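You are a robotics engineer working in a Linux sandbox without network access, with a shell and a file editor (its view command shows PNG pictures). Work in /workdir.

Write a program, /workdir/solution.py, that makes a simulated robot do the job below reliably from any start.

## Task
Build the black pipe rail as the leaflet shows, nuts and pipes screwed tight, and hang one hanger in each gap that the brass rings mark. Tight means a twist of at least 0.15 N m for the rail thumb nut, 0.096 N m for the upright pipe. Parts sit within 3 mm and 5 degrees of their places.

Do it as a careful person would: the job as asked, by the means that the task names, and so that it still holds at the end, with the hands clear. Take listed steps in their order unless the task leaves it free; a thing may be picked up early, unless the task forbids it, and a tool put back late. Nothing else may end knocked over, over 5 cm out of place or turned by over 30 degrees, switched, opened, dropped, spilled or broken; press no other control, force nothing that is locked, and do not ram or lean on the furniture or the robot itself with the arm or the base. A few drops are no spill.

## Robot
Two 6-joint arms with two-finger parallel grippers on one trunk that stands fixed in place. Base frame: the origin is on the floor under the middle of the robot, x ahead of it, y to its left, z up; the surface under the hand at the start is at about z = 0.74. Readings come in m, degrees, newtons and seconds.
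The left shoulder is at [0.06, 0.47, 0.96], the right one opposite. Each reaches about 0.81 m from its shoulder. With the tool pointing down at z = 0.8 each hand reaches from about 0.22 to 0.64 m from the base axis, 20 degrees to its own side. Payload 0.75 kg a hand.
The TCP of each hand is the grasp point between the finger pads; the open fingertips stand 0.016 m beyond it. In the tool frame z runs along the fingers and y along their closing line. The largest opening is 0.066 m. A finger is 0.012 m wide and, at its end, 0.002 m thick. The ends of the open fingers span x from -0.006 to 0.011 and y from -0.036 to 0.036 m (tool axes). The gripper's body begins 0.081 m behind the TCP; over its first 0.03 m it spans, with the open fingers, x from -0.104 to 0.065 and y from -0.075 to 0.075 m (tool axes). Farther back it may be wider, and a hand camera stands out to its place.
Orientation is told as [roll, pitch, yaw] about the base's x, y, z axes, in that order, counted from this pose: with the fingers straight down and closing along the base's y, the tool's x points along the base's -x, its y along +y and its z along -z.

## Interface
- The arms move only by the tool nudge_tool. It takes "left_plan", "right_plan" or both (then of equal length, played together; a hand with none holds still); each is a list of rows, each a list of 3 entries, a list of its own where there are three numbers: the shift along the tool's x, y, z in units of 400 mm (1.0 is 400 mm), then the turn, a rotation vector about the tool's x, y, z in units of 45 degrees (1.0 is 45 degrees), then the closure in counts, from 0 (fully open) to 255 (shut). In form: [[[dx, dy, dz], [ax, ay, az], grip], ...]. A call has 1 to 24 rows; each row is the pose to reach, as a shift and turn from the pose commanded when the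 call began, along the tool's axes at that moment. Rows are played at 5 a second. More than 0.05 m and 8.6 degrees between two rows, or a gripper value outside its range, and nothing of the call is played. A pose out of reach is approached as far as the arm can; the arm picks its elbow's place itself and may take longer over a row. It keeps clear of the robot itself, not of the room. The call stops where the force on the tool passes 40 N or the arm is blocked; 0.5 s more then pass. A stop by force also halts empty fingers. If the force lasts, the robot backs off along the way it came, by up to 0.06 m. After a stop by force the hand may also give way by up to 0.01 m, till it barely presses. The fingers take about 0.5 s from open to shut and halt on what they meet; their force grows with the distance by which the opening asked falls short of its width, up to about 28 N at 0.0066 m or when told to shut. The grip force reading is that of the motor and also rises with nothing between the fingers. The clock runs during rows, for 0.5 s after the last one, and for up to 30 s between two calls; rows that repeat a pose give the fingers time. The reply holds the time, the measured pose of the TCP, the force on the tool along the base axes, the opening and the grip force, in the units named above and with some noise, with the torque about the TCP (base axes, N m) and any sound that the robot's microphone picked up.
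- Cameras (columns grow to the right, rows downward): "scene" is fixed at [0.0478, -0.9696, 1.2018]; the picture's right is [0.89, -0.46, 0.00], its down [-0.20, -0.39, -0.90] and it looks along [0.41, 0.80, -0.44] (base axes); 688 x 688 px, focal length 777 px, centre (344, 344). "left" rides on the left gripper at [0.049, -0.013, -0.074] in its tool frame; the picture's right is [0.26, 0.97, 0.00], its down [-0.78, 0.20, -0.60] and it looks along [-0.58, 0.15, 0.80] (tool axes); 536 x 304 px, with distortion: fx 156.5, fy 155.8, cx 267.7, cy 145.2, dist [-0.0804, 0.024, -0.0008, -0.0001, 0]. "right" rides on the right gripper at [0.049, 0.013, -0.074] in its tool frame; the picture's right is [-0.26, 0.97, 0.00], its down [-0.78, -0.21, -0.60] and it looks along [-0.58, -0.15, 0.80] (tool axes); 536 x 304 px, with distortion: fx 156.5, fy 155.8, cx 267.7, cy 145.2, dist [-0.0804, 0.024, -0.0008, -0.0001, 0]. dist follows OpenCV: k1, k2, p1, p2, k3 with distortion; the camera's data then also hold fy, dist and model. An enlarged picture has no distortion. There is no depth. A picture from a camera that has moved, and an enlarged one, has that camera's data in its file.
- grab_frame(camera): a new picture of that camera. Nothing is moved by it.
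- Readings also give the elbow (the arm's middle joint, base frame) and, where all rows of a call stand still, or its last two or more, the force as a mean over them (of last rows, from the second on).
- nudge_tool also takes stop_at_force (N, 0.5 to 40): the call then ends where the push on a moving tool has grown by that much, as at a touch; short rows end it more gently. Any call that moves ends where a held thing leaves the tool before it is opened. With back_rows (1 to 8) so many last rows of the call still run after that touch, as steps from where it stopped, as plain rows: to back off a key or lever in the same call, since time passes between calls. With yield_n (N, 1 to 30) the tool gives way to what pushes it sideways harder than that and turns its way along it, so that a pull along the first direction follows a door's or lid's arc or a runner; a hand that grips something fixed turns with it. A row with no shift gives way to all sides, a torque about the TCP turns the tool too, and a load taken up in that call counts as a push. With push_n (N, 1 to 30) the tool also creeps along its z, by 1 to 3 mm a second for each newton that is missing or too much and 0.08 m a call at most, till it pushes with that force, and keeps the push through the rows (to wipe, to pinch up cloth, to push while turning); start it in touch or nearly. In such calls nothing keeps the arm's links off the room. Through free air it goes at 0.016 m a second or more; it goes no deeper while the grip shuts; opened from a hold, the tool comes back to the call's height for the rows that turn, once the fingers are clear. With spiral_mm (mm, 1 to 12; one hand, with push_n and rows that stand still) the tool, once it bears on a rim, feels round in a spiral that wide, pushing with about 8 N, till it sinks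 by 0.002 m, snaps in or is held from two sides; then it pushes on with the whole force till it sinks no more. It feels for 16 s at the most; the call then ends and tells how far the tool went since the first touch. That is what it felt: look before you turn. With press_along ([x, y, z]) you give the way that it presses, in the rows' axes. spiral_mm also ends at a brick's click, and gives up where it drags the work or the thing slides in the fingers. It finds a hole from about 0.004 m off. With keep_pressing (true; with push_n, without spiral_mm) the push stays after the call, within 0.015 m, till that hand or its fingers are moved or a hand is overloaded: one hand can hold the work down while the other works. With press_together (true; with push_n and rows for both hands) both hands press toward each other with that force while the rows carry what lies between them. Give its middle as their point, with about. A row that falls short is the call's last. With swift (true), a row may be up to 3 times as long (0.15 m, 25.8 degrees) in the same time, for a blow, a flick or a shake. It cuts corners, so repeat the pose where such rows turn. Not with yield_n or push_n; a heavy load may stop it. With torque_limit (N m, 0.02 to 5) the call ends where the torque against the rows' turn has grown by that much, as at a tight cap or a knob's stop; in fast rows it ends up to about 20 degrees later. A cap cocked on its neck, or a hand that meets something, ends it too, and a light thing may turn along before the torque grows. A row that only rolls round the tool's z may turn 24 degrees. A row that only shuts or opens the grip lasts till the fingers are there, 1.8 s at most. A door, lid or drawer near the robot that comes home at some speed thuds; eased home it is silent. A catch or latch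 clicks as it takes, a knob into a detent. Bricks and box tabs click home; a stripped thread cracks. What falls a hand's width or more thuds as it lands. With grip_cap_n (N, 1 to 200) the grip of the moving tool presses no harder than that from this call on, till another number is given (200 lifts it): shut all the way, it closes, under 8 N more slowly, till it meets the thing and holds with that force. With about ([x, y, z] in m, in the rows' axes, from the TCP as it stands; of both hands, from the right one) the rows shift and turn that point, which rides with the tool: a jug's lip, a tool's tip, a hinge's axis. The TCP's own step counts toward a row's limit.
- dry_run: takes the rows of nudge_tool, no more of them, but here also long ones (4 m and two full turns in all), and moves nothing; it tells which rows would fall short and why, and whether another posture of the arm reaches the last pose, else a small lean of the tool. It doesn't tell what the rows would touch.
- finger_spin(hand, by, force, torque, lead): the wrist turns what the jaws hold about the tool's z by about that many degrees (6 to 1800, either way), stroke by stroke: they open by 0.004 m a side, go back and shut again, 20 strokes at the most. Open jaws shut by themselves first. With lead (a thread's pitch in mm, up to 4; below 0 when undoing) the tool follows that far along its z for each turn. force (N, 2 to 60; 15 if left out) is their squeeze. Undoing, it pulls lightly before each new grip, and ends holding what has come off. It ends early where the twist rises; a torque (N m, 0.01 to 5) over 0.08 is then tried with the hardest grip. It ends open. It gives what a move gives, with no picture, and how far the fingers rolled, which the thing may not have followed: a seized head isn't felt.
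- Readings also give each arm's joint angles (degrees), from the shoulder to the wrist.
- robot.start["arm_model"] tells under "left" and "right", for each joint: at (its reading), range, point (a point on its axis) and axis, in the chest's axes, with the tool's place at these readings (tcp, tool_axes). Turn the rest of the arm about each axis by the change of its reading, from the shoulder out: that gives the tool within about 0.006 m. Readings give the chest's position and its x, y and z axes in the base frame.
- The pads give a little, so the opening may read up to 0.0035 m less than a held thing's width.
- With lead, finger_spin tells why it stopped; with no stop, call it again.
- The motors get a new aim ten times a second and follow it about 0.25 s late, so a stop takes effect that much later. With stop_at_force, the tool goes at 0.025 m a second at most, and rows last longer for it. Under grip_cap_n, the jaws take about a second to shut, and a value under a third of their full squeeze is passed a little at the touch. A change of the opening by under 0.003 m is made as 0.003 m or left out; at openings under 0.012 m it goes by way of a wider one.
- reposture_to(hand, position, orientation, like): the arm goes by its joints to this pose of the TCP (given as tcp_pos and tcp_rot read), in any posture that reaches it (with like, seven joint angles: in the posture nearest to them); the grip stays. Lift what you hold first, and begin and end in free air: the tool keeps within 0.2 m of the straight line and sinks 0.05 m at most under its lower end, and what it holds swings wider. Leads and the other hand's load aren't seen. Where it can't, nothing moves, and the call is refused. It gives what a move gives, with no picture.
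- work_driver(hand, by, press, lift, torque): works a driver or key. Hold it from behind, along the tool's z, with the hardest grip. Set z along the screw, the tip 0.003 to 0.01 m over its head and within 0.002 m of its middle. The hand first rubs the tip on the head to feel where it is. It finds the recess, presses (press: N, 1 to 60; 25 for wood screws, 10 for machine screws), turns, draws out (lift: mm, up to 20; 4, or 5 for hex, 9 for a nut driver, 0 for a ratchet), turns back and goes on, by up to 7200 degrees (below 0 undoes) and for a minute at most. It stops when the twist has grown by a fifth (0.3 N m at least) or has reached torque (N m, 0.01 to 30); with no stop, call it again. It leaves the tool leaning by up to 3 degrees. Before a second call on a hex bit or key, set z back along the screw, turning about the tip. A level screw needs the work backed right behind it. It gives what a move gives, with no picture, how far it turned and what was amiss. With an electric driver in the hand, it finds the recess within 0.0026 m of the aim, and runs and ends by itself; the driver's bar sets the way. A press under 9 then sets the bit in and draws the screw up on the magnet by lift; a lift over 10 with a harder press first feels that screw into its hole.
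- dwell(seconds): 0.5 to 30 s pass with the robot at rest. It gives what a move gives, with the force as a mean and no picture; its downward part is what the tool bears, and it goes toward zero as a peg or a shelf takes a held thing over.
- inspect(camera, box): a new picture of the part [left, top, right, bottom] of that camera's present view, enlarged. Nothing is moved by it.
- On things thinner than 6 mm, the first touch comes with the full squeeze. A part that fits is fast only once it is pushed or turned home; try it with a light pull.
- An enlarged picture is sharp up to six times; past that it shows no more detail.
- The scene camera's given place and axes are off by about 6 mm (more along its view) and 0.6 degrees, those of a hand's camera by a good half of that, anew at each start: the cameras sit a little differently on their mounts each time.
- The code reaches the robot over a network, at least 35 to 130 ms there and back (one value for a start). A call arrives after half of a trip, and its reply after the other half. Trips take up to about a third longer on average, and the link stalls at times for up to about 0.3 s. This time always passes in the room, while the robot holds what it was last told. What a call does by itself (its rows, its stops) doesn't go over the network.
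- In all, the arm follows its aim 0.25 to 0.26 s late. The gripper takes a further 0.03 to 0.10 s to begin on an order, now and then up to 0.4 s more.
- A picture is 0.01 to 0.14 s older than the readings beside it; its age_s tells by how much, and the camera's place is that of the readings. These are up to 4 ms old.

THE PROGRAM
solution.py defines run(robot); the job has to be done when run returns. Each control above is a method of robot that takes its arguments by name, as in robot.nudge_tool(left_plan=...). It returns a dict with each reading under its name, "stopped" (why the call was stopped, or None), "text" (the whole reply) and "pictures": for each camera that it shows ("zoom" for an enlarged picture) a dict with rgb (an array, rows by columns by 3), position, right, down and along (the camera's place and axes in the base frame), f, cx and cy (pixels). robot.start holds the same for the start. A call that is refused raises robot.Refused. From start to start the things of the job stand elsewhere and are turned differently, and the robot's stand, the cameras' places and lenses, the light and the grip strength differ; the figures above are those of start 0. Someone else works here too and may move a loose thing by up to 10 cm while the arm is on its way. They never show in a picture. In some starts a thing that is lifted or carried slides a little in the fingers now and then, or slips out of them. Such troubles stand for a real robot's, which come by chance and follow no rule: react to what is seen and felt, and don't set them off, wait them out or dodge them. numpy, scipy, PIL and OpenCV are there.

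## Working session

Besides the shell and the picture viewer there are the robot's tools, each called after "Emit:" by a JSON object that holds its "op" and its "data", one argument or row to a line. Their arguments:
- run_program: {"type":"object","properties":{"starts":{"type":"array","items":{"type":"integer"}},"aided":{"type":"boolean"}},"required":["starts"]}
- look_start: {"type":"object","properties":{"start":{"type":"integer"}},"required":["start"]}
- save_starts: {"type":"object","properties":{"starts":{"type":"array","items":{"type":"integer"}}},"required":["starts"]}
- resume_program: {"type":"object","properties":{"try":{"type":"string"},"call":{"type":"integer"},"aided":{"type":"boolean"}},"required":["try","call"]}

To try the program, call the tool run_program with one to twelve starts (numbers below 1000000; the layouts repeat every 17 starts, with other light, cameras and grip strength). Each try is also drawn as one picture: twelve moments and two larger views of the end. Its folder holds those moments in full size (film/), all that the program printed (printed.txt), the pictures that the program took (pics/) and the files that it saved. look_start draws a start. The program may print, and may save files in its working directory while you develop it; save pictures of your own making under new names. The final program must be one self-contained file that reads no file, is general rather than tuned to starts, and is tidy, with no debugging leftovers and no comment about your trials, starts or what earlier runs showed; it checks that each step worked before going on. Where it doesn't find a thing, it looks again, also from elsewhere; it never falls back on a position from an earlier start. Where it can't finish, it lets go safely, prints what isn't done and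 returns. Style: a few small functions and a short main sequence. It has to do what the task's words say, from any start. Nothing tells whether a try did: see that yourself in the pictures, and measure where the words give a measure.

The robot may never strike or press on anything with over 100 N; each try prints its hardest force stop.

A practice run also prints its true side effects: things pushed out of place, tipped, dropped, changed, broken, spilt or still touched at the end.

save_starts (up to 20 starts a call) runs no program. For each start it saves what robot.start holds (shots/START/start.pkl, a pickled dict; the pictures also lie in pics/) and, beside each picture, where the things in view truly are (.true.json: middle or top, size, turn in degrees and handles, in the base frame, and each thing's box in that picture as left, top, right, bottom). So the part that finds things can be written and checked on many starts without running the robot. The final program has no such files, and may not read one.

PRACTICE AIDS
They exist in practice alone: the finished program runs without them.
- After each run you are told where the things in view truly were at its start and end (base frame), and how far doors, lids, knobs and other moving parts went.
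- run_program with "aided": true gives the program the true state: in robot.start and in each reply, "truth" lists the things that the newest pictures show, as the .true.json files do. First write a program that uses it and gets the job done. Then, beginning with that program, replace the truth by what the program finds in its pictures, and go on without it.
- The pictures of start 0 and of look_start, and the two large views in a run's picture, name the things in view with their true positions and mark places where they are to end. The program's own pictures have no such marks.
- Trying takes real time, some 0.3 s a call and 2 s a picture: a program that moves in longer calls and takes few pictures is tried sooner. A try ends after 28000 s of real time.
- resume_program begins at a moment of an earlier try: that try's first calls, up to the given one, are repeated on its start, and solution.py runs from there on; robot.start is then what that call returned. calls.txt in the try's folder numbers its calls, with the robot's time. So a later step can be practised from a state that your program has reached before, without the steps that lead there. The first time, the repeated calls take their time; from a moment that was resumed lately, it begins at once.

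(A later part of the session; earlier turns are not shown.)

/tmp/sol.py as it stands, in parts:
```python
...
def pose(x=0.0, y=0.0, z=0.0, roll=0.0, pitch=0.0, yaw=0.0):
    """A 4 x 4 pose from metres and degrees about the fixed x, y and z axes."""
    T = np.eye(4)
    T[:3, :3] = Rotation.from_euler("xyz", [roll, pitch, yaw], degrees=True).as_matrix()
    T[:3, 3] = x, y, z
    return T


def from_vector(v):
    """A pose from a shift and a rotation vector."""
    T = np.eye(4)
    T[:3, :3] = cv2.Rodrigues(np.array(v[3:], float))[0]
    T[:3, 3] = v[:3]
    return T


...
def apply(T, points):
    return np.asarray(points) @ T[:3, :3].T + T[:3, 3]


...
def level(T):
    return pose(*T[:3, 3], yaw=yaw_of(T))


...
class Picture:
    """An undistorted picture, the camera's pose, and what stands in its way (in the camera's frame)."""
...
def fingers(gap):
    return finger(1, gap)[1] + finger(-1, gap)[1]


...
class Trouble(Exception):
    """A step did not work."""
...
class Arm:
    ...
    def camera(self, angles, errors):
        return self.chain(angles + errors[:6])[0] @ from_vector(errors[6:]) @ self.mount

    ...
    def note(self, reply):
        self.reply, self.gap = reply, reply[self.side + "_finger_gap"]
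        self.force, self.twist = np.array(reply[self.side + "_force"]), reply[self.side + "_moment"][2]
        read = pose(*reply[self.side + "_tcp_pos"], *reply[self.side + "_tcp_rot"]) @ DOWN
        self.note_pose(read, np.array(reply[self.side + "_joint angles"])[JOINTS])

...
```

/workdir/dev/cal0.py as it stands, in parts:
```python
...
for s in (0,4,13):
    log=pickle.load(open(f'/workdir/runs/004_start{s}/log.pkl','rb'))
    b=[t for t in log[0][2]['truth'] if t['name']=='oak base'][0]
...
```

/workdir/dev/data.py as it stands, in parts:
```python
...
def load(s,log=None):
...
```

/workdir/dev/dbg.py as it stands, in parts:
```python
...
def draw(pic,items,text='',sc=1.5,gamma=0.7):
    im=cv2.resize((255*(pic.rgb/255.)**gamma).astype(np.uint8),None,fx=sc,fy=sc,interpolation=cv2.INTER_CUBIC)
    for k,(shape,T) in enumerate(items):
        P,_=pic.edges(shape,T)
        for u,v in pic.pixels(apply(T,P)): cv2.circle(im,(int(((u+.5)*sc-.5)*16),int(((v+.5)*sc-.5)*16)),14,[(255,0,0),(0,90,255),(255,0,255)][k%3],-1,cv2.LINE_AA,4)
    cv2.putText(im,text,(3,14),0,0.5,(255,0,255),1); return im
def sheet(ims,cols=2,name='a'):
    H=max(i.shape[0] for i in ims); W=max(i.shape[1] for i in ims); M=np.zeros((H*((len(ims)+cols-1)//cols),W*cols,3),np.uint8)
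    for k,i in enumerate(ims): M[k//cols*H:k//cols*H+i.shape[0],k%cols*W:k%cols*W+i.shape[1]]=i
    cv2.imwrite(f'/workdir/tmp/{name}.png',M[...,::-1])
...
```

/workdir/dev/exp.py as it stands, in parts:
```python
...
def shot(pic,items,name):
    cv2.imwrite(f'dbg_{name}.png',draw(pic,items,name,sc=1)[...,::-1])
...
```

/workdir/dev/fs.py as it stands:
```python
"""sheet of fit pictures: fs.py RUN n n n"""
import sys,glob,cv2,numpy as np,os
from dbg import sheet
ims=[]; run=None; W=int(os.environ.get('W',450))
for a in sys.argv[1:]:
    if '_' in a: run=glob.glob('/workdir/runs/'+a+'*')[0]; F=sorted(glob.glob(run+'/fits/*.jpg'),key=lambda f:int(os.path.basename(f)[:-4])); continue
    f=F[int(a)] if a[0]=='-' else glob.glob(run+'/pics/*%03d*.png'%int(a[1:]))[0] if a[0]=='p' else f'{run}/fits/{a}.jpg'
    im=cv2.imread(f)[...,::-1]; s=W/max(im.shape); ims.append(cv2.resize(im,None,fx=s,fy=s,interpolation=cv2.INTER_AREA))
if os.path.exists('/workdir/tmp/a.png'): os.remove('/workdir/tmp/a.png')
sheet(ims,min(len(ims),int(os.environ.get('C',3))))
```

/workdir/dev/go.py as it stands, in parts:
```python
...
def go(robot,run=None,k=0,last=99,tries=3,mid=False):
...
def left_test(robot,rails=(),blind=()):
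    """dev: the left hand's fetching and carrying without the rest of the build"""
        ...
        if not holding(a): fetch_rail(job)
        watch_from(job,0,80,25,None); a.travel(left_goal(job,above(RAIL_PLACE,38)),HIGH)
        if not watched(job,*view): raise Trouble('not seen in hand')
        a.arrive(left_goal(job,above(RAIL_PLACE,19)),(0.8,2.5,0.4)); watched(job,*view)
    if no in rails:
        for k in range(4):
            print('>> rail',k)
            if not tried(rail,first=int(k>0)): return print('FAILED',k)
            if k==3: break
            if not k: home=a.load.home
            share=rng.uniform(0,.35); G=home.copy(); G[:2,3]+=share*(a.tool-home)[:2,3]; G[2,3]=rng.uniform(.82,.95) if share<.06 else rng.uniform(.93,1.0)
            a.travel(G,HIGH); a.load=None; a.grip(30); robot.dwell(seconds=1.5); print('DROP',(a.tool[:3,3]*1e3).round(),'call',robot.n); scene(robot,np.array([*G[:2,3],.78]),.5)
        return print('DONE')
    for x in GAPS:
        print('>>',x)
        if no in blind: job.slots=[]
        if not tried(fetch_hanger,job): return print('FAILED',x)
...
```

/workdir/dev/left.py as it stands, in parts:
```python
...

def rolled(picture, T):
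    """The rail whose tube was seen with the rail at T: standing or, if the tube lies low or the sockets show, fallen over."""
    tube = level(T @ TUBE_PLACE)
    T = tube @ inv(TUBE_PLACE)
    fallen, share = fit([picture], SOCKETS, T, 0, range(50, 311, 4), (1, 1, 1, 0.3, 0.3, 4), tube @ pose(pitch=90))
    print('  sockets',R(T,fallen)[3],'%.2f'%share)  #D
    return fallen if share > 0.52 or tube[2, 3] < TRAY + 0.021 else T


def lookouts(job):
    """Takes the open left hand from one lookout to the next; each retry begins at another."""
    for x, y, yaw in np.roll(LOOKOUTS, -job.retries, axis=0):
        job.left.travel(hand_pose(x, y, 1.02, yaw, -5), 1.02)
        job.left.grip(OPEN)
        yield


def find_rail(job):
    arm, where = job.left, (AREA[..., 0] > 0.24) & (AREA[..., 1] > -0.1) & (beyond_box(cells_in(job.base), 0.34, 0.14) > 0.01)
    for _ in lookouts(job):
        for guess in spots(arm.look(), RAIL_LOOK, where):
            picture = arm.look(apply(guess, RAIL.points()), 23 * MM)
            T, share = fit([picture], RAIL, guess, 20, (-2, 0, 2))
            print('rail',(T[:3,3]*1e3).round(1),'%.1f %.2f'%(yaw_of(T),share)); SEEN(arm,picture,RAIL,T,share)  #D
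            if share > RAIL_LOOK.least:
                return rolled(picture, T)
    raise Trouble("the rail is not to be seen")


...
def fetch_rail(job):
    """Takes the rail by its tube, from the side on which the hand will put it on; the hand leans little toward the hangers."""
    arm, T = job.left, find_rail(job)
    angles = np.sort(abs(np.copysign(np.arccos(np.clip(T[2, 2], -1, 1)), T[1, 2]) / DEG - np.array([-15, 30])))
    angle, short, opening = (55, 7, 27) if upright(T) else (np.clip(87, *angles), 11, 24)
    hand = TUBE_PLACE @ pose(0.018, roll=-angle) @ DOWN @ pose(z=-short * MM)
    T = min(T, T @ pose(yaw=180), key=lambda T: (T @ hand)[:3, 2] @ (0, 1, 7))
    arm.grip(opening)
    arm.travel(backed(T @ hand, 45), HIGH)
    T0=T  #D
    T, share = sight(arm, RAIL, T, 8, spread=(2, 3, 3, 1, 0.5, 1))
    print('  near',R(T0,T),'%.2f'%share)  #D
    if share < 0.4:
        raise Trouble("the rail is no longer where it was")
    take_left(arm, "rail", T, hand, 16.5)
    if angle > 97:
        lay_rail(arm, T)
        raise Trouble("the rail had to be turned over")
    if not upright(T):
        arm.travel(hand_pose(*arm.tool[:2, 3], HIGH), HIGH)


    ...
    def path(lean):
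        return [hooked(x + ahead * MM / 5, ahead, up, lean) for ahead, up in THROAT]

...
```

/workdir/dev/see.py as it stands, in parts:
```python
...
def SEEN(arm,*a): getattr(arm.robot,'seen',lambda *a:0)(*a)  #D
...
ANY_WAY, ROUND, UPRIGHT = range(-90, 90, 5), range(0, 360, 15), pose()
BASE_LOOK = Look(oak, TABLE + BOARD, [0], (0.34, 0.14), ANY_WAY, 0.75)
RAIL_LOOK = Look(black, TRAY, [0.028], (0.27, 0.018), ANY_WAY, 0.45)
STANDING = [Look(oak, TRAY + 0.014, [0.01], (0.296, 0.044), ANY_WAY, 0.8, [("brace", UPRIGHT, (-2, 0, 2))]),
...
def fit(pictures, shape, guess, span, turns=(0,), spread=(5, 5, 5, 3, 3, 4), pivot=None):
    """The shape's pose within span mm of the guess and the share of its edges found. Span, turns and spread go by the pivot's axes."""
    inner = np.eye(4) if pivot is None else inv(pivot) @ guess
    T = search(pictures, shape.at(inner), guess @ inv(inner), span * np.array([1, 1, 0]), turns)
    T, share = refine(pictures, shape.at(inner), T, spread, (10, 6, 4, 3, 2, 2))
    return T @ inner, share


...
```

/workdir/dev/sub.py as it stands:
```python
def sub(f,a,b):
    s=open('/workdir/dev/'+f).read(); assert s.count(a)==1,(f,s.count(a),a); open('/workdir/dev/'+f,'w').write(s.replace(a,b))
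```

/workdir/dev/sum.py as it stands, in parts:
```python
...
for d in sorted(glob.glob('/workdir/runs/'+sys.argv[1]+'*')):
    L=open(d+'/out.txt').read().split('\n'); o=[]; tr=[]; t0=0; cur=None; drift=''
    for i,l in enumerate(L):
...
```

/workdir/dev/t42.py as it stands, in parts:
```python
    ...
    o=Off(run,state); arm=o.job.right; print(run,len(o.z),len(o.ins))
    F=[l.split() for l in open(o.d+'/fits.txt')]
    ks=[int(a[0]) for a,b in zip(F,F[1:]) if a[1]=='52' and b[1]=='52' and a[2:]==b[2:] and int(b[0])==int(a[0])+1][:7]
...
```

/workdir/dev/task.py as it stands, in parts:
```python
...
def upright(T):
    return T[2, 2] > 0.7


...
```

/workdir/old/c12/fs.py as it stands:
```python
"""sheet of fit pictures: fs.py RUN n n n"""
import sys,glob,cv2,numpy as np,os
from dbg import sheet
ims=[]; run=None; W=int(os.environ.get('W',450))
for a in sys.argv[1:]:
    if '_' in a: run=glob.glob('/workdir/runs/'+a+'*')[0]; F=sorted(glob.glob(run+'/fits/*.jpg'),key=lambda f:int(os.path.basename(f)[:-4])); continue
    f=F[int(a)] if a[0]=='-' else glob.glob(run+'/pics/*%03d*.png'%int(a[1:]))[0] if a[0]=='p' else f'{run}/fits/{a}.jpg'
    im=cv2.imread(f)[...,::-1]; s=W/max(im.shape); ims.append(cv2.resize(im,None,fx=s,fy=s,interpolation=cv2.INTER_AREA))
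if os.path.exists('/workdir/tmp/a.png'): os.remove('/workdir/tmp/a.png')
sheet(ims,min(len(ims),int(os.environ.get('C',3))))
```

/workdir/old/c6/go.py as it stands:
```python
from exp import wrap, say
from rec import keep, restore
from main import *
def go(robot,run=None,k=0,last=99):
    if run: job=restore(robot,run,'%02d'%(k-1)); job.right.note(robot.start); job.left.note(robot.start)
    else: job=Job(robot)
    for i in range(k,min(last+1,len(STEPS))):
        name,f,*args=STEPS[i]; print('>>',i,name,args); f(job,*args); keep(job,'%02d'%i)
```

View /workdir/tmp/a.png

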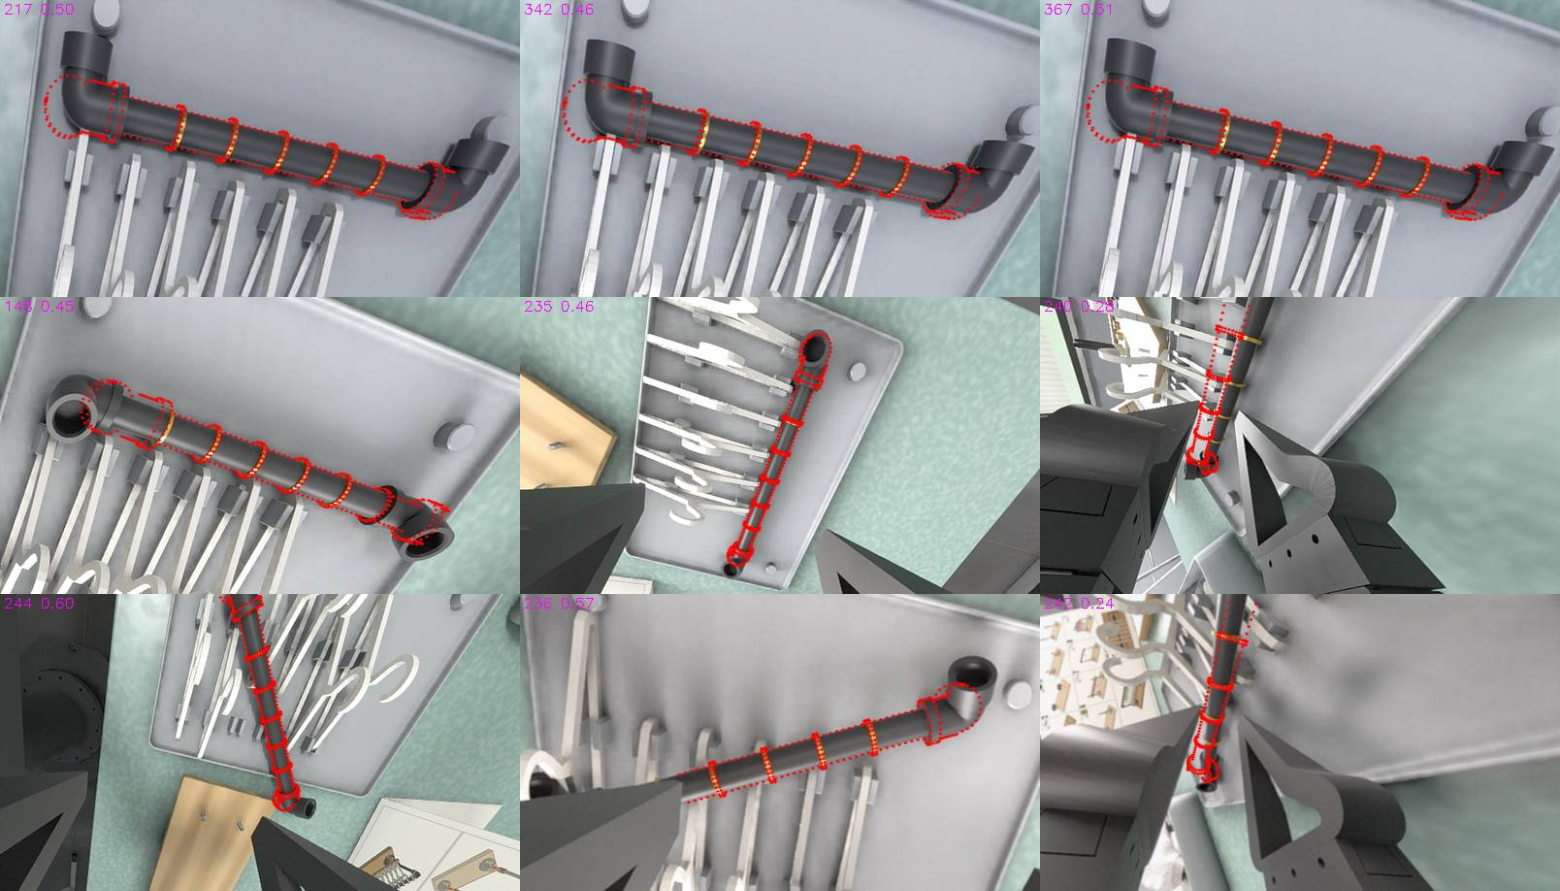

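```bash
cd /workdir/dev; cat > /tmp/x.py <<'EOF'
from sub import sub
s=open('left.py').read(); a=s.index('def rolled'); b=s.index('def lookouts')
s=s[:a]+'''def rolled(picture, T):
    """The best fit, and its share, of a rail that has fallen over or is propped up, with its tube showing as with the rail at T."""
    tube, eye, found = level(T @ TUBE_PLACE), picture.camera[:3, 3], []
    slant = np.arctan2(*apply(inv(tube), eye)[1:] * (-1, 1)) / DEG
    for pitch in 0, 8, -8:
        rise = TRAY + 0.013 + POST * abs(pitch) * DEG - tube[2, 3]
        pivot = pose(*rise * (eye - tube[:3, 3]) / (eye[2] - tube[2, 3])) @ tube @ pose(roll=slant) @ pose(pitch=pitch)
        guesses = [pivot @ pose(roll=roll - slant) @ inv(TUBE_PLACE) for roll in range(90, 271, 20)]
        found += [fit([picture], RAIL, guess, (36, 5, 0), (-1, 0, 1), (5, 3, 6, 10, 3, 2), pivot) for guess in guesses]
    return max(found, key=lambda candidate: candidate[1])


'''+s[b:]
open('left.py','w').write(s)
EOF
PYTHONPATH=.:$PYTHONPATH python /tmp/x.py; cat > t51.py <<'EOF'
import sys,time; from fin import *; from dbg import draw,sheet,pickle
ims=[]
for run,calls in (('073_start240',(94,150,217,250,342,367,405)),('073_start241',(95,161,222,244)),('073_start243',(105,171,236,276,308)),('073_start244',(97,148,235,273)),('071_start253',(100,))):
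    F=Fin(run); job=pickle.load(open(F.d+'/state_14.pkl','rb')); a=job.left; log=pickle.load(open(F.d+'/log.pkl','rb'))
    fits={int(l.split()[0]):l for l in open(F.d+'/fits.txt')}; out=[l for l in open(F.d+'/out.txt') if l.startswith('rail [')]
    for n in calls:
        r=next(e for _,_,e,_ in log[n::-1] if 'left_joint angles' in e); a.note(r); shot=F.shot(n)
        p=Picture(shot,a.camera(a.angles,a.errors),fingers(a.gap).at(inv(from_vector(a.errors[6:])@a.mount)))
        pos=fits[n][fits[n].index('['):fits[n].index(']')+1]; l=next(l for l in out if pos in l); T=pose(*np.array(pos[1:-1].split(),float)*MM,yaw=float(l.split()[-2]))
        t=time.time(); U,s=rolled(p,T); print(run,n,l.split()[-1],'-> %.2f'%s,((U@TUBE_PLACE)[:3,3]*1e3).round(),Rotation.from_matrix(U[:3,:3]).as_euler('xyz',degrees=True).round(),'%.1fs'%(time.time()-t))
        if n in(217,342,148,235,244,236): im=draw(p,[(RAIL,U)],'%d %.2f'%(n,s),1); k=500/max(im.shape); ims.append(cv2.resize(im,None,fx=k,fy=k,interpolation=cv2.INTER_AREA))
sheet(ims,3)
EOF
python t51.py
```

```text
073_start240 94 0.74 -> 0.61 [457. 273. 770.] [-92.  -1.   2.] 2.7s
073_start240 150 0.50 -> 0.70 [446. 234. 757.] [92.  0.  2.] 2.6s
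073_start240 217 0.50 -> 0.68 [452. 233. 757.] [92.  0.  4.] 2.5s
073_start240 250 0.46 -> 0.57 [452. 233. 756.] [95. -0.  4.] 1.7s
073_start240 342 0.46 -> 0.67 [451. 223. 757.] [92.  0.  4.] 2.6s
073_start240 367 0.51 -> 0.67 [451. 223. 757.] [92.  0.  4.] 2.6s
073_start240 405 0.46 -> 0.59 [450. 224. 756.] [93. -0.  4.] 1.6s
073_start241 95 0.76 -> 0.76 [474. 332. 771.] [89. -1.  1.] 1.6s
073_start241 161 0.60 -> 0.64 [449. 340. 762.] [ 99.   3. -30.] 1.5s
073_start241 222 0.56 -> 0.68 [449. 185. 773.] [147.   3. -50.] 1.4s
073_start241 244 0.60 -> 0.67 [449. 185. 774.] [146.   4. -49.] 1.4s
073_start243 105 0.64 -> 0.55 [423. 360. 770.] [-179.    1.   16.] 2.5s
073_start243 171 0.45 -> 0.66 [428. 367. 761.] [ 88.  -3. -55.] 3.4s
073_start243 236 0.57 -> 0.62 [409. 246. 775.] [125.  10.  27.] 2.3s
073_start243 276 0.46 -> 0.51 [408. 247. 771.] [121.   8.  27.] 1.3s
073_start243 308 0.48 -> 0.51 [409. 247. 772.] [157.   9.  27.] 1.3s
073_start244 97 0.75 -> 0.65 [488. 269. 770.] [107.  -0.  -1.] 2.7s
073_start244 148 0.45 -> 0.77 [488. 221. 757.] [-155.    0.   -2.] 2.3s
073_start244 235 0.46 -> 0.56 [487. 219. 756.] [-156.   -0.   -3.] 1.6s
073_start244 273 0.47 -> 0.57 [487. 219. 756.] [-156.   -0.   -3.] 1.6s
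071_start253 100 0.65 -> 0.50 [464. 369. 768.] [90.  0. 25.] 2.6s
```

```bash
cd /workdir/dev; cat > /tmp/x.py <<'EOF'
from sub import sub
s=open('left.py').read(); a=s.index('def rolled'); b=s.index('def lookouts')
s=s[:a]+'''def resting(picture, T):
    """The best fit, and its share, of a rail that stands, has fallen over or is propped up, its tube showing as with the rail at T."""
    tube, eye, found = level(T @ TUBE_PLACE), picture.camera[:3, 3], []
    slant, fallen = np.arctan2(*apply(inv(tube), eye)[1:] * (-1, 1)) / DEG, range(90, 271, 20)
    for height, pitch, rolls in (0.027, 0, [0]), (0.013, 0, fallen), (0.03, 8, fallen), (0.03, -8, fallen):
        nearer = (TRAY + height - tube[2, 3]) / (eye[2] - tube[2, 3]) * (eye - tube[:3, 3])
        pivot = pose(*nearer) @ tube @ pose(roll=slant) @ pose(pitch=pitch)
        guesses = [pivot @ pose(roll=roll - slant) @ inv(TUBE_PLACE) for roll in rolls]
        found += [fit([picture], RAIL, guess, (36, 5, 0), (-1, 0, 1), (5, 3, 6, 8, 3, 2), pivot) for guess in guesses]

    def merit(T, share):
        lies_low = (T @ TUBE_PLACE)[2, 3] - POST * abs(T[2, 0]) < TRAY + 0.018
        return share - 0.1 * (lies_low == upright(T))
    return max(found, key=lambda candidate: merit(*candidate))


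'''+s[b:]
open('left.py','w').write(s)
sub('left.py','''            if share > RAIL_LOOK.least:
                return rolled(picture, T)
''','''            if 0.3 < share < 0.7:
                T, share = resting(picture, T)
                print('  rests',((T@TUBE_PLACE)[:3,3]*1e3).round(),Rotation.from_matrix(T[:3,:3]).as_euler('xyz',degrees=True).round(),'%.2f'%share); SEEN(arm,picture,RAIL,T,share)  #D
            if share > RAIL_LOOK.least:
                return T
''')
sub('see.py','(0.27, 0.018), ANY_WAY, 0.45)','(0.27, 0.018), ANY_WAY, 0.48)')
sub('left.py','''    if share < 0.4:
        raise Trouble("the rail is no longer''','''    if share < 0.33:
        raise Trouble("the rail is no longer''')
s=open('t51.py').read().replace('rolled','resting'); open('t51.py','w').write(s)
EOF
PYTHONPATH=.:$PYTHONPATH python /tmp/x.py; python t51.py; grep -h "  near" ../runs/0[56]*/out.txt | awk '{print $NF}' | sort | tr '\n' ' '; W=700 C=2 python fs.py 071_start253 106 073_start243 110
```

```text
073_start240 94 0.74 -> 0.74 [457. 273. 772.] [0. 0. 3.] 2.9s
073_start240 150 0.50 -> 0.70 [446. 234. 757.] [92.  0.  2.] 2.6s
073_start240 217 0.50 -> 0.68 [452. 233. 757.] [92.  0.  4.] 2.6s
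073_start240 250 0.46 -> 0.57 [452. 233. 756.] [96. -0.  4.] 1.8s
073_start240 342 0.46 -> 0.67 [451. 223. 757.] [92.  0.  4.] 2.6s
073_start240 367 0.51 -> 0.67 [451. 223. 757.] [92.  0.  4.] 2.8s
073_start240 405 0.46 -> 0.58 [450. 224. 756.] [93. -0.  4.] 1.7s
073_start241 95 0.76 -> 0.77 [473. 331. 773.] [ 0. -0.  1.] 1.7s
073_start241 161 0.60 -> 0.63 [448. 340. 761.] [ 95.   1. -30.] 1.6s
073_start241 222 0.56 -> 0.68 [450. 185. 773.] [147.   3. -50.] 1.6s
073_start241 244 0.60 -> 0.59 [450. 185. 771.] [ -1.   2. -50.] 1.5s
073_start243 105 0.64 -> 0.64 [423. 360. 770.] [ 2.  0. 16.] 2.9s
073_start243 171 0.45 -> 0.66 [428. 367. 761.] [ 88.  -3. -55.] 3.6s
073_start243 236 0.57 -> 0.63 [409. 246. 775.] [125.  10.  27.] 2.6s
073_start243 276 0.46 -> 0.54 [408. 247. 771.] [118.   8.  27.] 1.3s
073_start243 308 0.48 -> 0.50 [409. 247. 772.] [156.   9.  27.] 1.3s
073_start244 97 0.75 -> 0.75 [488. 269. 771.] [ 0.  0. -1.] 2.6s
073_start244 148 0.45 -> 0.77 [488. 221. 757.] [-155.    0.   -2.] 2.5s
073_start244 235 0.46 -> 0.56 [487. 219. 756.] [-156.   -0.   -3.] 1.7s
073_start244 273 0.47 -> 0.57 [487. 219. 756.] [-156.   -0.   -3.] 1.7s
071_start253 100 0.65 -> 0.65 [465. 369. 768.] [ 1.  1. 25.] 2.8s
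0.46 0.48 0.49 0.55 0.55 0.56 0.57 0.58 0.59 0.61 0.61 0.62 0.63 0.63 0.63 0.63 0.63 0.63 0.63 0.64 0.65 0.65 0.66 0.67 0.67 0.67 0.68 0.68 0.68 0.69 0.69 0.69 0.71 0.71 
```

View /workdir/tmp/a.png

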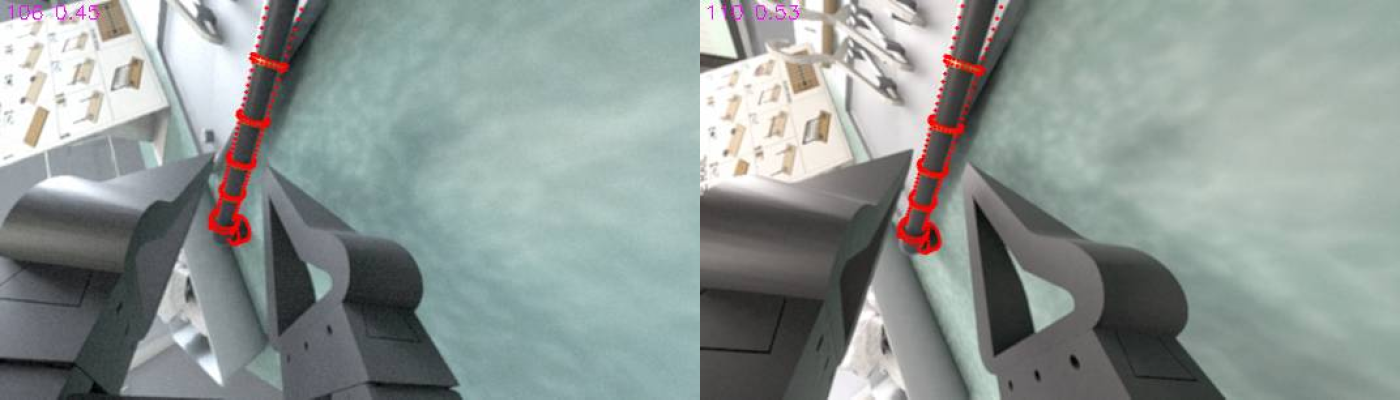

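```bash
cd /workdir/dev; sed -i 's/        for k in range(4):\n            print/XX/' go.py; python - <<'EOF'
s=open('/workdir/dev/go.py').read(); s=s.replace("            if k==3: break","            if k==2: break"); open('/workdir/dev/go.py','w').write(s)
EOF
cat > ../solution.py <<'EOF'
import sys; sys.path.insert(0,'/workdir/dev')
from go import *
@wrap
def run(robot): left_test(robot,rails=range(999))
EOF
python -c "import go"
```

```text
(no output)
```

Emit:
{"op": "run_program", "data": {
  "starts": [240,244,246,238]
}}

```text
start 240: the program ran to its end; ended at 291 s after 227 calls; force stops 0; side effects: rail top is still touched; rail top does not stay where it was left; picture: runs/074_start240/film.png
truly, at the start (base frame, m): oak base middle [0.492, -0.15, 0.761], turned 105.0 degrees; pipe flange middle [0.422, -0.4, 0.752], turned -90.0 degrees; brass collar middle [0.535, -0.405, 0.754], turned 138.0 degrees; pipe flange middle [0.422, -0.492, 0.752], turned -90.0 degrees; brass collar middle [0.504, -0.456, 0.754], turned 72.0 degrees; oak brace middle [0.47, -0.564, 0.763], turned 0.0 degrees; top rail middle [0.463, 0.267, 0.765], turned 2.0 degrees; small hanger middle [0.342, 0.145, 0.796], turned 2.0 degrees; small hanger middle [0.376, 0.146, 0.796], turned 2.0 degrees; small hanger middle [0.41, 0.147, 0.796], turned 2.0 degrees; small hanger middle [0.444, 0.148, 0.796], turned 2.0 degrees; small hanger middle [0.478, 0.15, 0.796], turned 2.0 degrees; small hanger middle [0.512, 0.151, 0.796], turned 2.0 degrees; rail thumb nut middle [0.329, -0.34, 0.752], turned 81.0 degrees; rail thumb nut middle [0.345, -0.424, 0.754], turned -90.0 degrees; upright pipe middle [0.585, -0.4, 0.819], turned -90.0 degrees
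truly, at the end (base frame, m): oak base middle [0.492, -0.15, 0.761], turned 105.0 degrees; pipe flange middle [0.422, -0.4, 0.752], turned -90.0 degrees; brass collar middle [0.535, -0.405, 0.754], turned 138.0 degrees; pipe flange middle [0.422, -0.492, 0.752], turned -90.0 degrees; brass collar middle [0.504, -0.456, 0.754], turned 72.0 degrees; oak brace middle [0.47, -0.564, 0.763], turned 0.0 degrees; top rail middle [0.41, -0.121, 0.943], turned 16.0 degrees; small hanger middle [0.342, 0.128, 0.796], turned 2.0 degrees; small hanger middle [0.377, 0.128, 0.796], turned 2.0 degrees; small hanger middle [0.41, 0.129, 0.796], turned 2.0 degrees; small hanger middle [0.444, 0.131, 0.796], turned 2.0 degrees; small hanger middle [0.478, 0.132, 0.796], turned 2.0 degrees; small hanger middle [0.512, 0.133, 0.796], turned 2.0 degrees; rail thumb nut middle [0.329, -0.34, 0.752], turned 81.0 degrees; rail thumb nut middle [0.345, -0.424, 0.754], turned -90.0 degrees; upright pipe middle [0.585, -0.4, 0.819], turned -90.0 degrees
DONE

start 244: the program ran to its end; ended at 451 s after 313 calls; force stops 3, the hardest at 44 N; side effects: tee basket was pushed out of place; picture: runs/074_start244/film.png
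truly, at the start (base frame, m): oak base middle [0.483, -0.152, 0.761], turned 69.0 degrees; pipe flange middle [0.41, -0.404, 0.752], turned -89.0 degrees; brass collar middle [0.528, -0.439, 0.754], turned -88.0 degrees; pipe flange middle [0.412, -0.496, 0.752], turned -89.0 degrees; brass collar middle [0.5, -0.494, 0.754], turned -89.0 degrees; oak brace middle [0.462, -0.567, 0.763], turned 1.0 degrees; top rail middle [0.478, 0.266, 0.765], turned -1.0 degrees; small hanger middle [0.35, 0.151, 0.796], turned -1.0 degrees; small hanger middle [0.384, 0.15, 0.796], turned -1.0 degrees; small hanger middle [0.418, 0.149, 0.796], turned -1.0 degrees; small hanger middle [0.452, 0.148, 0.796], turned -1.0 degrees; small hanger middle [0.486, 0.147, 0.796], turned -1.0 degrees; small hanger middle [0.52, 0.147, 0.796], turned -1.0 degrees; rail thumb nut middle [0.333, -0.387, 0.754], turned -89.0 degrees; rail thumb nut middle [0.334, -0.43, 0.754], turned -89.0 degrees; upright pipe middle [0.573, -0.401, 0.819], turned -89.0 degrees
truly, at the end (base frame, m): oak base middle [0.483, -0.152, 0.761], turned 69.0 degrees; pipe flange middle [0.41, -0.404, 0.752], turned -89.0 degrees; brass collar middle [0.528, -0.439, 0.754], turned -88.0 degrees; pipe flange middle [0.412, -0.496, 0.752], turned -89.0 degrees; brass collar middle [0.5, -0.494, 0.754], turned -89.0 degrees; oak brace middle [0.462, -0.567, 0.763], turned 1.0 degrees; top rail middle [0.538, 0.174, 0.766], turned -163.0 degrees; small hanger middle [0.491, 0.323, 0.796], turned -67.0 degrees; small hanger middle [0.504, 0.292, 0.796], turned -67.0 degrees; small hanger middle [0.517, 0.261, 0.796], turned -67.0 degrees; small hanger middle [0.54, 0.234, 0.796], turned -67.0 degrees; small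 hanger middle [0.622, 0.243, 0.796], turned -67.0 degrees; small hanger middle [0.562, 0.169, 0.796], turned -67.0 degrees; rail thumb nut middle [0.333, -0.387, 0.754], turned -89.0 degrees; rail thumb nut middle [0.334, -0.43, 0.754], turned -89.0 degrees; upright pipe middle [0.573, -0.401, 0.819], turned -89.0 degrees
call 181 Trouble('the rail had to be turned over') fetch_rail < rail
call 251 Trouble('stopped in row 7 (left hand): the force on the tool passed its limit at 44 N (the readings are from afte
call 269 Trouble('stopped in row 7 (left hand): the force on the tool passed its limit at 41 N (the readings are from afte
call 287 Trouble('stopped in row 7 (left hand): the force on the tool passed its limit at 41 N (the readings are from afte
call 313 Trouble('the left hand does not reach [0.54 0.14 0.81]') reaching < path_to < move < travel < fetch_rail < rail
FAILED 2

start 246: the program ran to its end; ended at 423 s after 312 calls; force stops 0; side effects: rail top is still touched; rail top does not stay where it was left; picture: runs/074_start246/film.png
truly, at the start (base frame, m): oak base middle [0.409, -0.084, 0.761], turned 9.0 degrees; pipe flange middle [0.364, -0.406, 0.752], turned -90.0 degrees; brass collar middle [0.505, -0.335, 0.75], turned -36.0 degrees; pipe flange middle [0.365, -0.498, 0.752], turned -90.0 degrees; brass collar middle [0.449, -0.471, 0.754], turned -34.0 degrees; oak brace middle [0.413, -0.57, 0.763], turned 0.0 degrees; top rail middle [0.399, 0.326, 0.763], turned 23.0 degrees; small hanger middle [0.292, 0.145, 0.796], turned -4.0 degrees; small hanger middle [0.326, 0.143, 0.796], turned -4.0 degrees; small hanger middle [0.36, 0.14, 0.796], turned -4.0 degrees; small hanger middle [0.394, 0.138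, 0.796], turned -4.0 degrees; small hanger middle [0.428, 0.136, 0.796], turned -4.0 degrees; small hanger middle [0.462, 0.133, 0.796], turned -4.0 degrees; rail thumb nut middle [0.287, -0.388, 0.754], turned -90.0 degrees; rail thumb nut middle [0.287, -0.431, 0.754], turned -90.0 degrees; upright pipe middle [0.527, -0.405, 0.819], turned -90.0 degrees
truly, at the end (base frame, m): oak base middle [0.409, -0.084, 0.761], turned 9.0 degrees; pipe flange middle [0.364, -0.406, 0.752], turned -90.0 degrees; brass collar middle [0.505, -0.335, 0.75], turned -36.0 degrees; pipe flange middle [0.365, -0.498, 0.752], turned -90.0 degrees; brass collar middle [0.449, -0.471, 0.754], turned -34.0 degrees; oak brace middle [0.413, -0.57, 0.763], turned 0.0 degrees; top rail middle [0.413, -0.119, 0.959], turned 16.0 degrees; small hanger middle [0.29, 0.146, 0.796], turned -4.0 degrees; small hanger middle [0.323, 0.138, 0.796], turned -4.0 degrees; small hanger middle [0.359, 0.17, 0.796], turned -4.0 degrees; small hanger middle [0.391, 0.123, 0.796], turned -4.0 degrees; small hanger middle [0.424, 0.123, 0.796], turned -4.0 degrees; small hanger middle [0.459, 0.135, 0.796], turned -4.0 degrees; rail thumb nut middle [0.287, -0.388, 0.754], turned -90.0 degrees; rail thumb nut middle [0.287, -0.431, 0.754], turned -90.0 degrees; upright pipe middle [0.527, -0.405, 0.819], turned -90.0 degrees
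call 116 Trouble('stopped in row 5 (left hand): the held thing left the tool') play < follow < move < seize < take_left < 
call 267 Trouble('the rail had to be turned over') fetch_rail < rail
DONE

start 238: the program ran to its end; ended at 310 s after 238 calls; force stops 0; side effects: rail top is still touched; rail top does not stay where it was left; picture: runs/074_start238/film.png
truly, at the start (base frame, m): oak base middle [0.408, -0.157, 0.761], turned -91.0 degrees; pipe flange middle [0.372, -0.4, 0.752], turned -90.0 degrees; brass collar middle [0.436, -0.395, 0.754], turned 93.0 degrees; pipe flange middle [0.372, -0.492, 0.752], turned -90.0 degrees; brass collar middle [0.47, -0.459, 0.754], turned -47.0 degrees; oak brace middle [0.42, -0.564, 0.763], turned 0.0 degrees; top rail middle [0.38, 0.282, 0.763], turned 164.0 degrees; small hanger middle [0.298, 0.15, 0.796], turned -4.0 degrees; small hanger middle [0.332, 0.148, 0.796], turned -4.0 degrees; small hanger middle [0.366, 0.146, 0.796], turned -4.0 degrees; small hanger middle [0.4, 0.143, 0.796], turned -4.0 degrees; small hanger middle [0.434, 0.141, 0.796], turned -4.0 degrees; small hanger middle [0.468, 0.138, 0.796], turned -4.0 degrees; rail thumb nut middle [0.295, -0.381, 0.754], turned -90.0 degrees; rail thumb nut middle [0.275, -0.273, 0.75], turned 144.0 degrees; upright pipe middle [0.535, -0.4, 0.819], turned -90.0 degrees
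truly, at the end (base frame, m): oak base middle [0.408, -0.157, 0.761], turned -91.0 degrees; pipe flange middle [0.372, -0.4, 0.752], turned -90.0 degrees; brass collar middle [0.436, -0.395, 0.754], turned 93.0 degrees; pipe flange middle [0.372, -0.492, 0.752], turned -90.0 degrees; brass collar middle [0.47, -0.459, 0.754], turned -47.0 degrees; oak brace middle [0.42, -0.564, 0.763], turned 0.0 degrees; top rail middle [0.411, -0.118, 0.945], turned 17.0 degrees; small hanger middle [0.299, 0.139, 0.796], turned -5.0 degrees; small hanger middle [0.333, 0.145, 0.796], turned -5.0 degrees; small hanger middle [0.367, 0.133, 0.796], turned -5.0 degrees; small hanger middle [0.4, 0.13, 0.796], turned -5.0 degrees; small hanger middle [0.434, 0.127, 0.796], turned -5.0 degrees; small hanger middle [0.468, 0.125, 0.796], turned -5.0 degrees; rail thumb nut middle [0.295, -0.381, 0.754], turned -90.0 degrees; rail thumb nut middle [0.275, -0.273, 0.75], turned 144.0 degrees; upright pipe middle [0.535, -0.4, 0.819], turned -90.0 degrees
DONE
```

```bash
cd /workdir; for s in 244 246; do echo "--- $s"; sed -n '/^>> rail 0/,$p' runs/074_start$s/out.txt | grep -v "  watch \[" | awk '!(/^rail/ && $NF<0.3)' | cut -c1-130 | head -42;  awk '$2==432 && $NF>0.33 {printf "%s:%s ",$1,$NF}' runs/074_start$s/fits.txt; echo; done
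```

```text
--- 244
>> rail 0
rail [489.4 268.  743.6] -1.4 0.76
  near [ 0.4 -0.6 -0.7 -0.1  0.   0. ] 0.65
 0.7,0.4 0.5,0.3 1.3,0.7 0.8,1.7 1.8,0.8  lifted 0.0163 [  8.7  -0.7 -10. ]
  watched [-0.2  0.9  0.2 -0.2 -0.9  0.2] 0.72 at [  1.3   2.3 175.4   0.5  -0.9  -0.2]
  watched [ 0.1 -0.4  0.4 -0.  -0.1 -0. ] 0.75 at [ -0.6  -0.  162.9  -0.3   0.2   0.2]
DROP [501. 259. 877.] call 130
>> rail 1
rail [480.5 218.3 736. ] -3.2 0.61
  rests [485. 218. 758.] [-154.    0.   -3.] 0.76
  near [ 0.2 -1.6  0.9  0.   0.   0.1] 0.63
 1.7,0.7 1.9,1.5 0.8,0.8 1.7,0.7 2.9,3.5  lifted 0.0163 [-0.1  0.9 -8.6]
  lower 24.9 left 24.6 owed 6.4 dF 8.5 [ 1.3 24.6  0.5]
TROUBLE call 181 Trouble('the rail had to be turned over') fetch_rail < rail
rail [486.3 223.3 746.2] -7.2 0.44
  rests [484. 227. 785.] [-86. -14.  -4.] 0.69
  near [ 0.5 -0.3  0.4 -0.1  0.  -0.3] 0.72
 0.6,0.2 0.7,1.6 1.2,1.0 0.1,0.1 1.8,0.3  lifted 0.0163 [-0.2  0.2 -8.5]
  watched [-0.3  1.7  0.  -0.5  0.1  0. ] 0.74 at [  2.7   3.5 172.8   0.6  -0.2   0.2]
  watched [ 0.   0.2  0.6 -0.3 -0.1 -0. ] 0.75 at [ -0.3   0.3 162.4  -0.3   0.1   0.1]
DROP [496. 229. 974.] call 232
>> rail 2
rail [532.9 189.  742.6] 18.5 0.68
  rests [532. 189. 771.] [-1. -1. 19.] 0.68
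  ! 251 row 7 (left hand): the force on the tool passed its limit at 44 N (the readings are from after the stop)
TROUBLE call 251 Trouble('stopped in row 7 (left hand): the force on the tool passed its limit at 44 N (the readings are from afte
rail [535.3 187.6 742.6] 18.0 0.49
  rests [535. 187. 770.] [ 1. -0. 18.] 0.49
  ! 269 row 7 (left hand): the force on the tool passed its limit at 41 N (the readings are from after the stop)
TROUBLE call 269 Trouble('stopped in row 7 (left hand): the force on the tool passed its limit at 41 N (the readings are from afte
rail [548.3 181.  743.8] 16.9 0.69
  rests [548. 181. 772.] [-8. -1. 17.] 0.70
  ! 287 row 7 (left hand): the force on the tool passed its limit at 41 N (the readings are from after the stop)
TROUBLE call 287 Trouble('stopped in row 7 (left hand): the force on the tool passed its limit at 41 N (the readings are from afte
rail [609.7 199.5 743.1] 16.6 0.43
  rests [620. 198. 759.] [156.  -2.  17.] 0.44
rail [547.7 180.5 743.1] 16.9 0.59
  rests [547. 181. 772.] [-11.  -0.  17.] 0.63
TROUBLE call 313 Trouble('the left hand does not reach [0.54 0.14 0.81]') reaching < path_to < move < travel < fetch_rail < rail
FAILED 2
97:0.76 102:0.65 118:0.72 119:0.72 124:0.75 125:0.75 148:0.61 148:0.76 155:0.63 196:0.44 196:0.69 201:0.72 220:0.74 221:0.74 226:0.75 227:0.75 247:0.68 247:0.68 265:0.49 265:0.49 283:0.69 283:0.70 302:0.43 302:0.44 310:0.59 310:0.63 
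--- 246
>> rail 0
rail [399.4 322.1 742.7] 22.2 0.74
  near [ 0.6  0.3 -0.4 -0.1  0.   0.1] 0.72
 1.1,0.3 1.3,0.8 1.2,0.5 1.8,0.5 1.3,0.6  ! 116 row 5 (left hand): the held thing left the tool
TROUBLE call 116 Trouble('stopped in row 5 (left hand): the held thing left the tool') play < follow < move < seize < take_left < 
rail [403.5 301.5 733.3] 35.9 0.71
  near [-0.  -0.  -0.2 -0.   0.2  0.2] 0.65
 0.7,0.4 0.8,0.5 0.5,1.3 1.0,0.9 0.6,0.2  lifted 0.0163 [ 4.8  0.  -9.9]
  watched [ 0.3  0.7 -0.1 -0.   0.2 -0.2] 0.64 at [ -1.4   1.6 173.7   0.7  -0.   -0.6]
  watched [ 0.2  0.2  0.2  0.  -0.   0. ] 0.64 at [  1.7  -0.2 161.7   0.   -0.    0.3]
DROP [415. 279. 947.] call 166
>> rail 1
rail [424.1 262.3 734.7] 22.6 0.67
  rests [424. 263. 761.] [79. -3. 23.] 0.61
  near [ 0.2 -0.2 -0.3  0.   0.   0.1] 0.68
 0.7,1.1 1.6,1.9 0.8,1.7 1.2,1.4 0.4,0.0  lifted 0.0163 [-0.5  1.  -8.4]
  watched [-0.3  0.7 -0.5  0.   0.3 -0.5] 0.64 at [ -0.8   0.8 174.    1.1  -0.2  -0.4]
  watched [-0.4  0.1  0.4 -0.1  0.   0. ] 0.63 at [ -1.1  -0.5 163.   -0.3   0.3   0. ]
  ! 227 heard: thud
DROP [419. 198. 977.] call 228
>> rail 2
rail [441.4 206.7 741.6] 46.1 0.33
  rests [418. 186. 778.] [-135.   11.   43.] 0.71
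  near [ 0.   0.4 -0.4  0.1  0.2  0.5] 0.57
 1.6,0.4 0.5,0.7 1.3,1.3 1.3,0.5 0.8,0.7  lifted 0.0163 [-0.4  1.4 -8.1]
  lower 22.3 left 5.0 owed 6.4 dF 8.0 [1.9 5.  0.6]
TROUBLE call 267 Trouble('the rail had to be turned over') fetch_rail < rail
rail [403.6 201.  749.3] 61.6 0.55
  rests [405. 203. 776.] [96.  7. 61.] 0.60
  near [ 0.5  1.6 -0.9  0.1  0.1  0.5] 0.64
 0.6,0.2 0.3,0.1 0.6,0.4 1.5,1.4 1.1,0.7  lifted 0.0163 [-0.3  0.2 -8.5]
  watched [ 0.   0.2 -0.2 -0.3  0.5  0.1] 0.66 at [  0.5   0.8 174.4   0.6   0.2   0.2]
  watched [-0.2 -0.2  0.5 -0.1 -0.1  0. ] 0.66 at [ -0.9  -0.7 163.    0.2  -0.2  -0. ]
DONE
100:0.74 106:0.72 130:0.71 136:0.65 151:0.64 152:0.64 160:0.64 161:0.64 181:0.67 181:0.61 186:0.68 210:0.64 211:0.64 222:0.63 223:0.63 243:0.71 248:0.57 282:0.55 282:0.60 288:0.64 305:0.66 306:0.66 311:0.66 312:0.66 
```

```bash
cd /workdir/dev; W=390 C=4 python fs.py 074_start246 130 151 152 210 282 288 305 306
```

```text
(no output)
```

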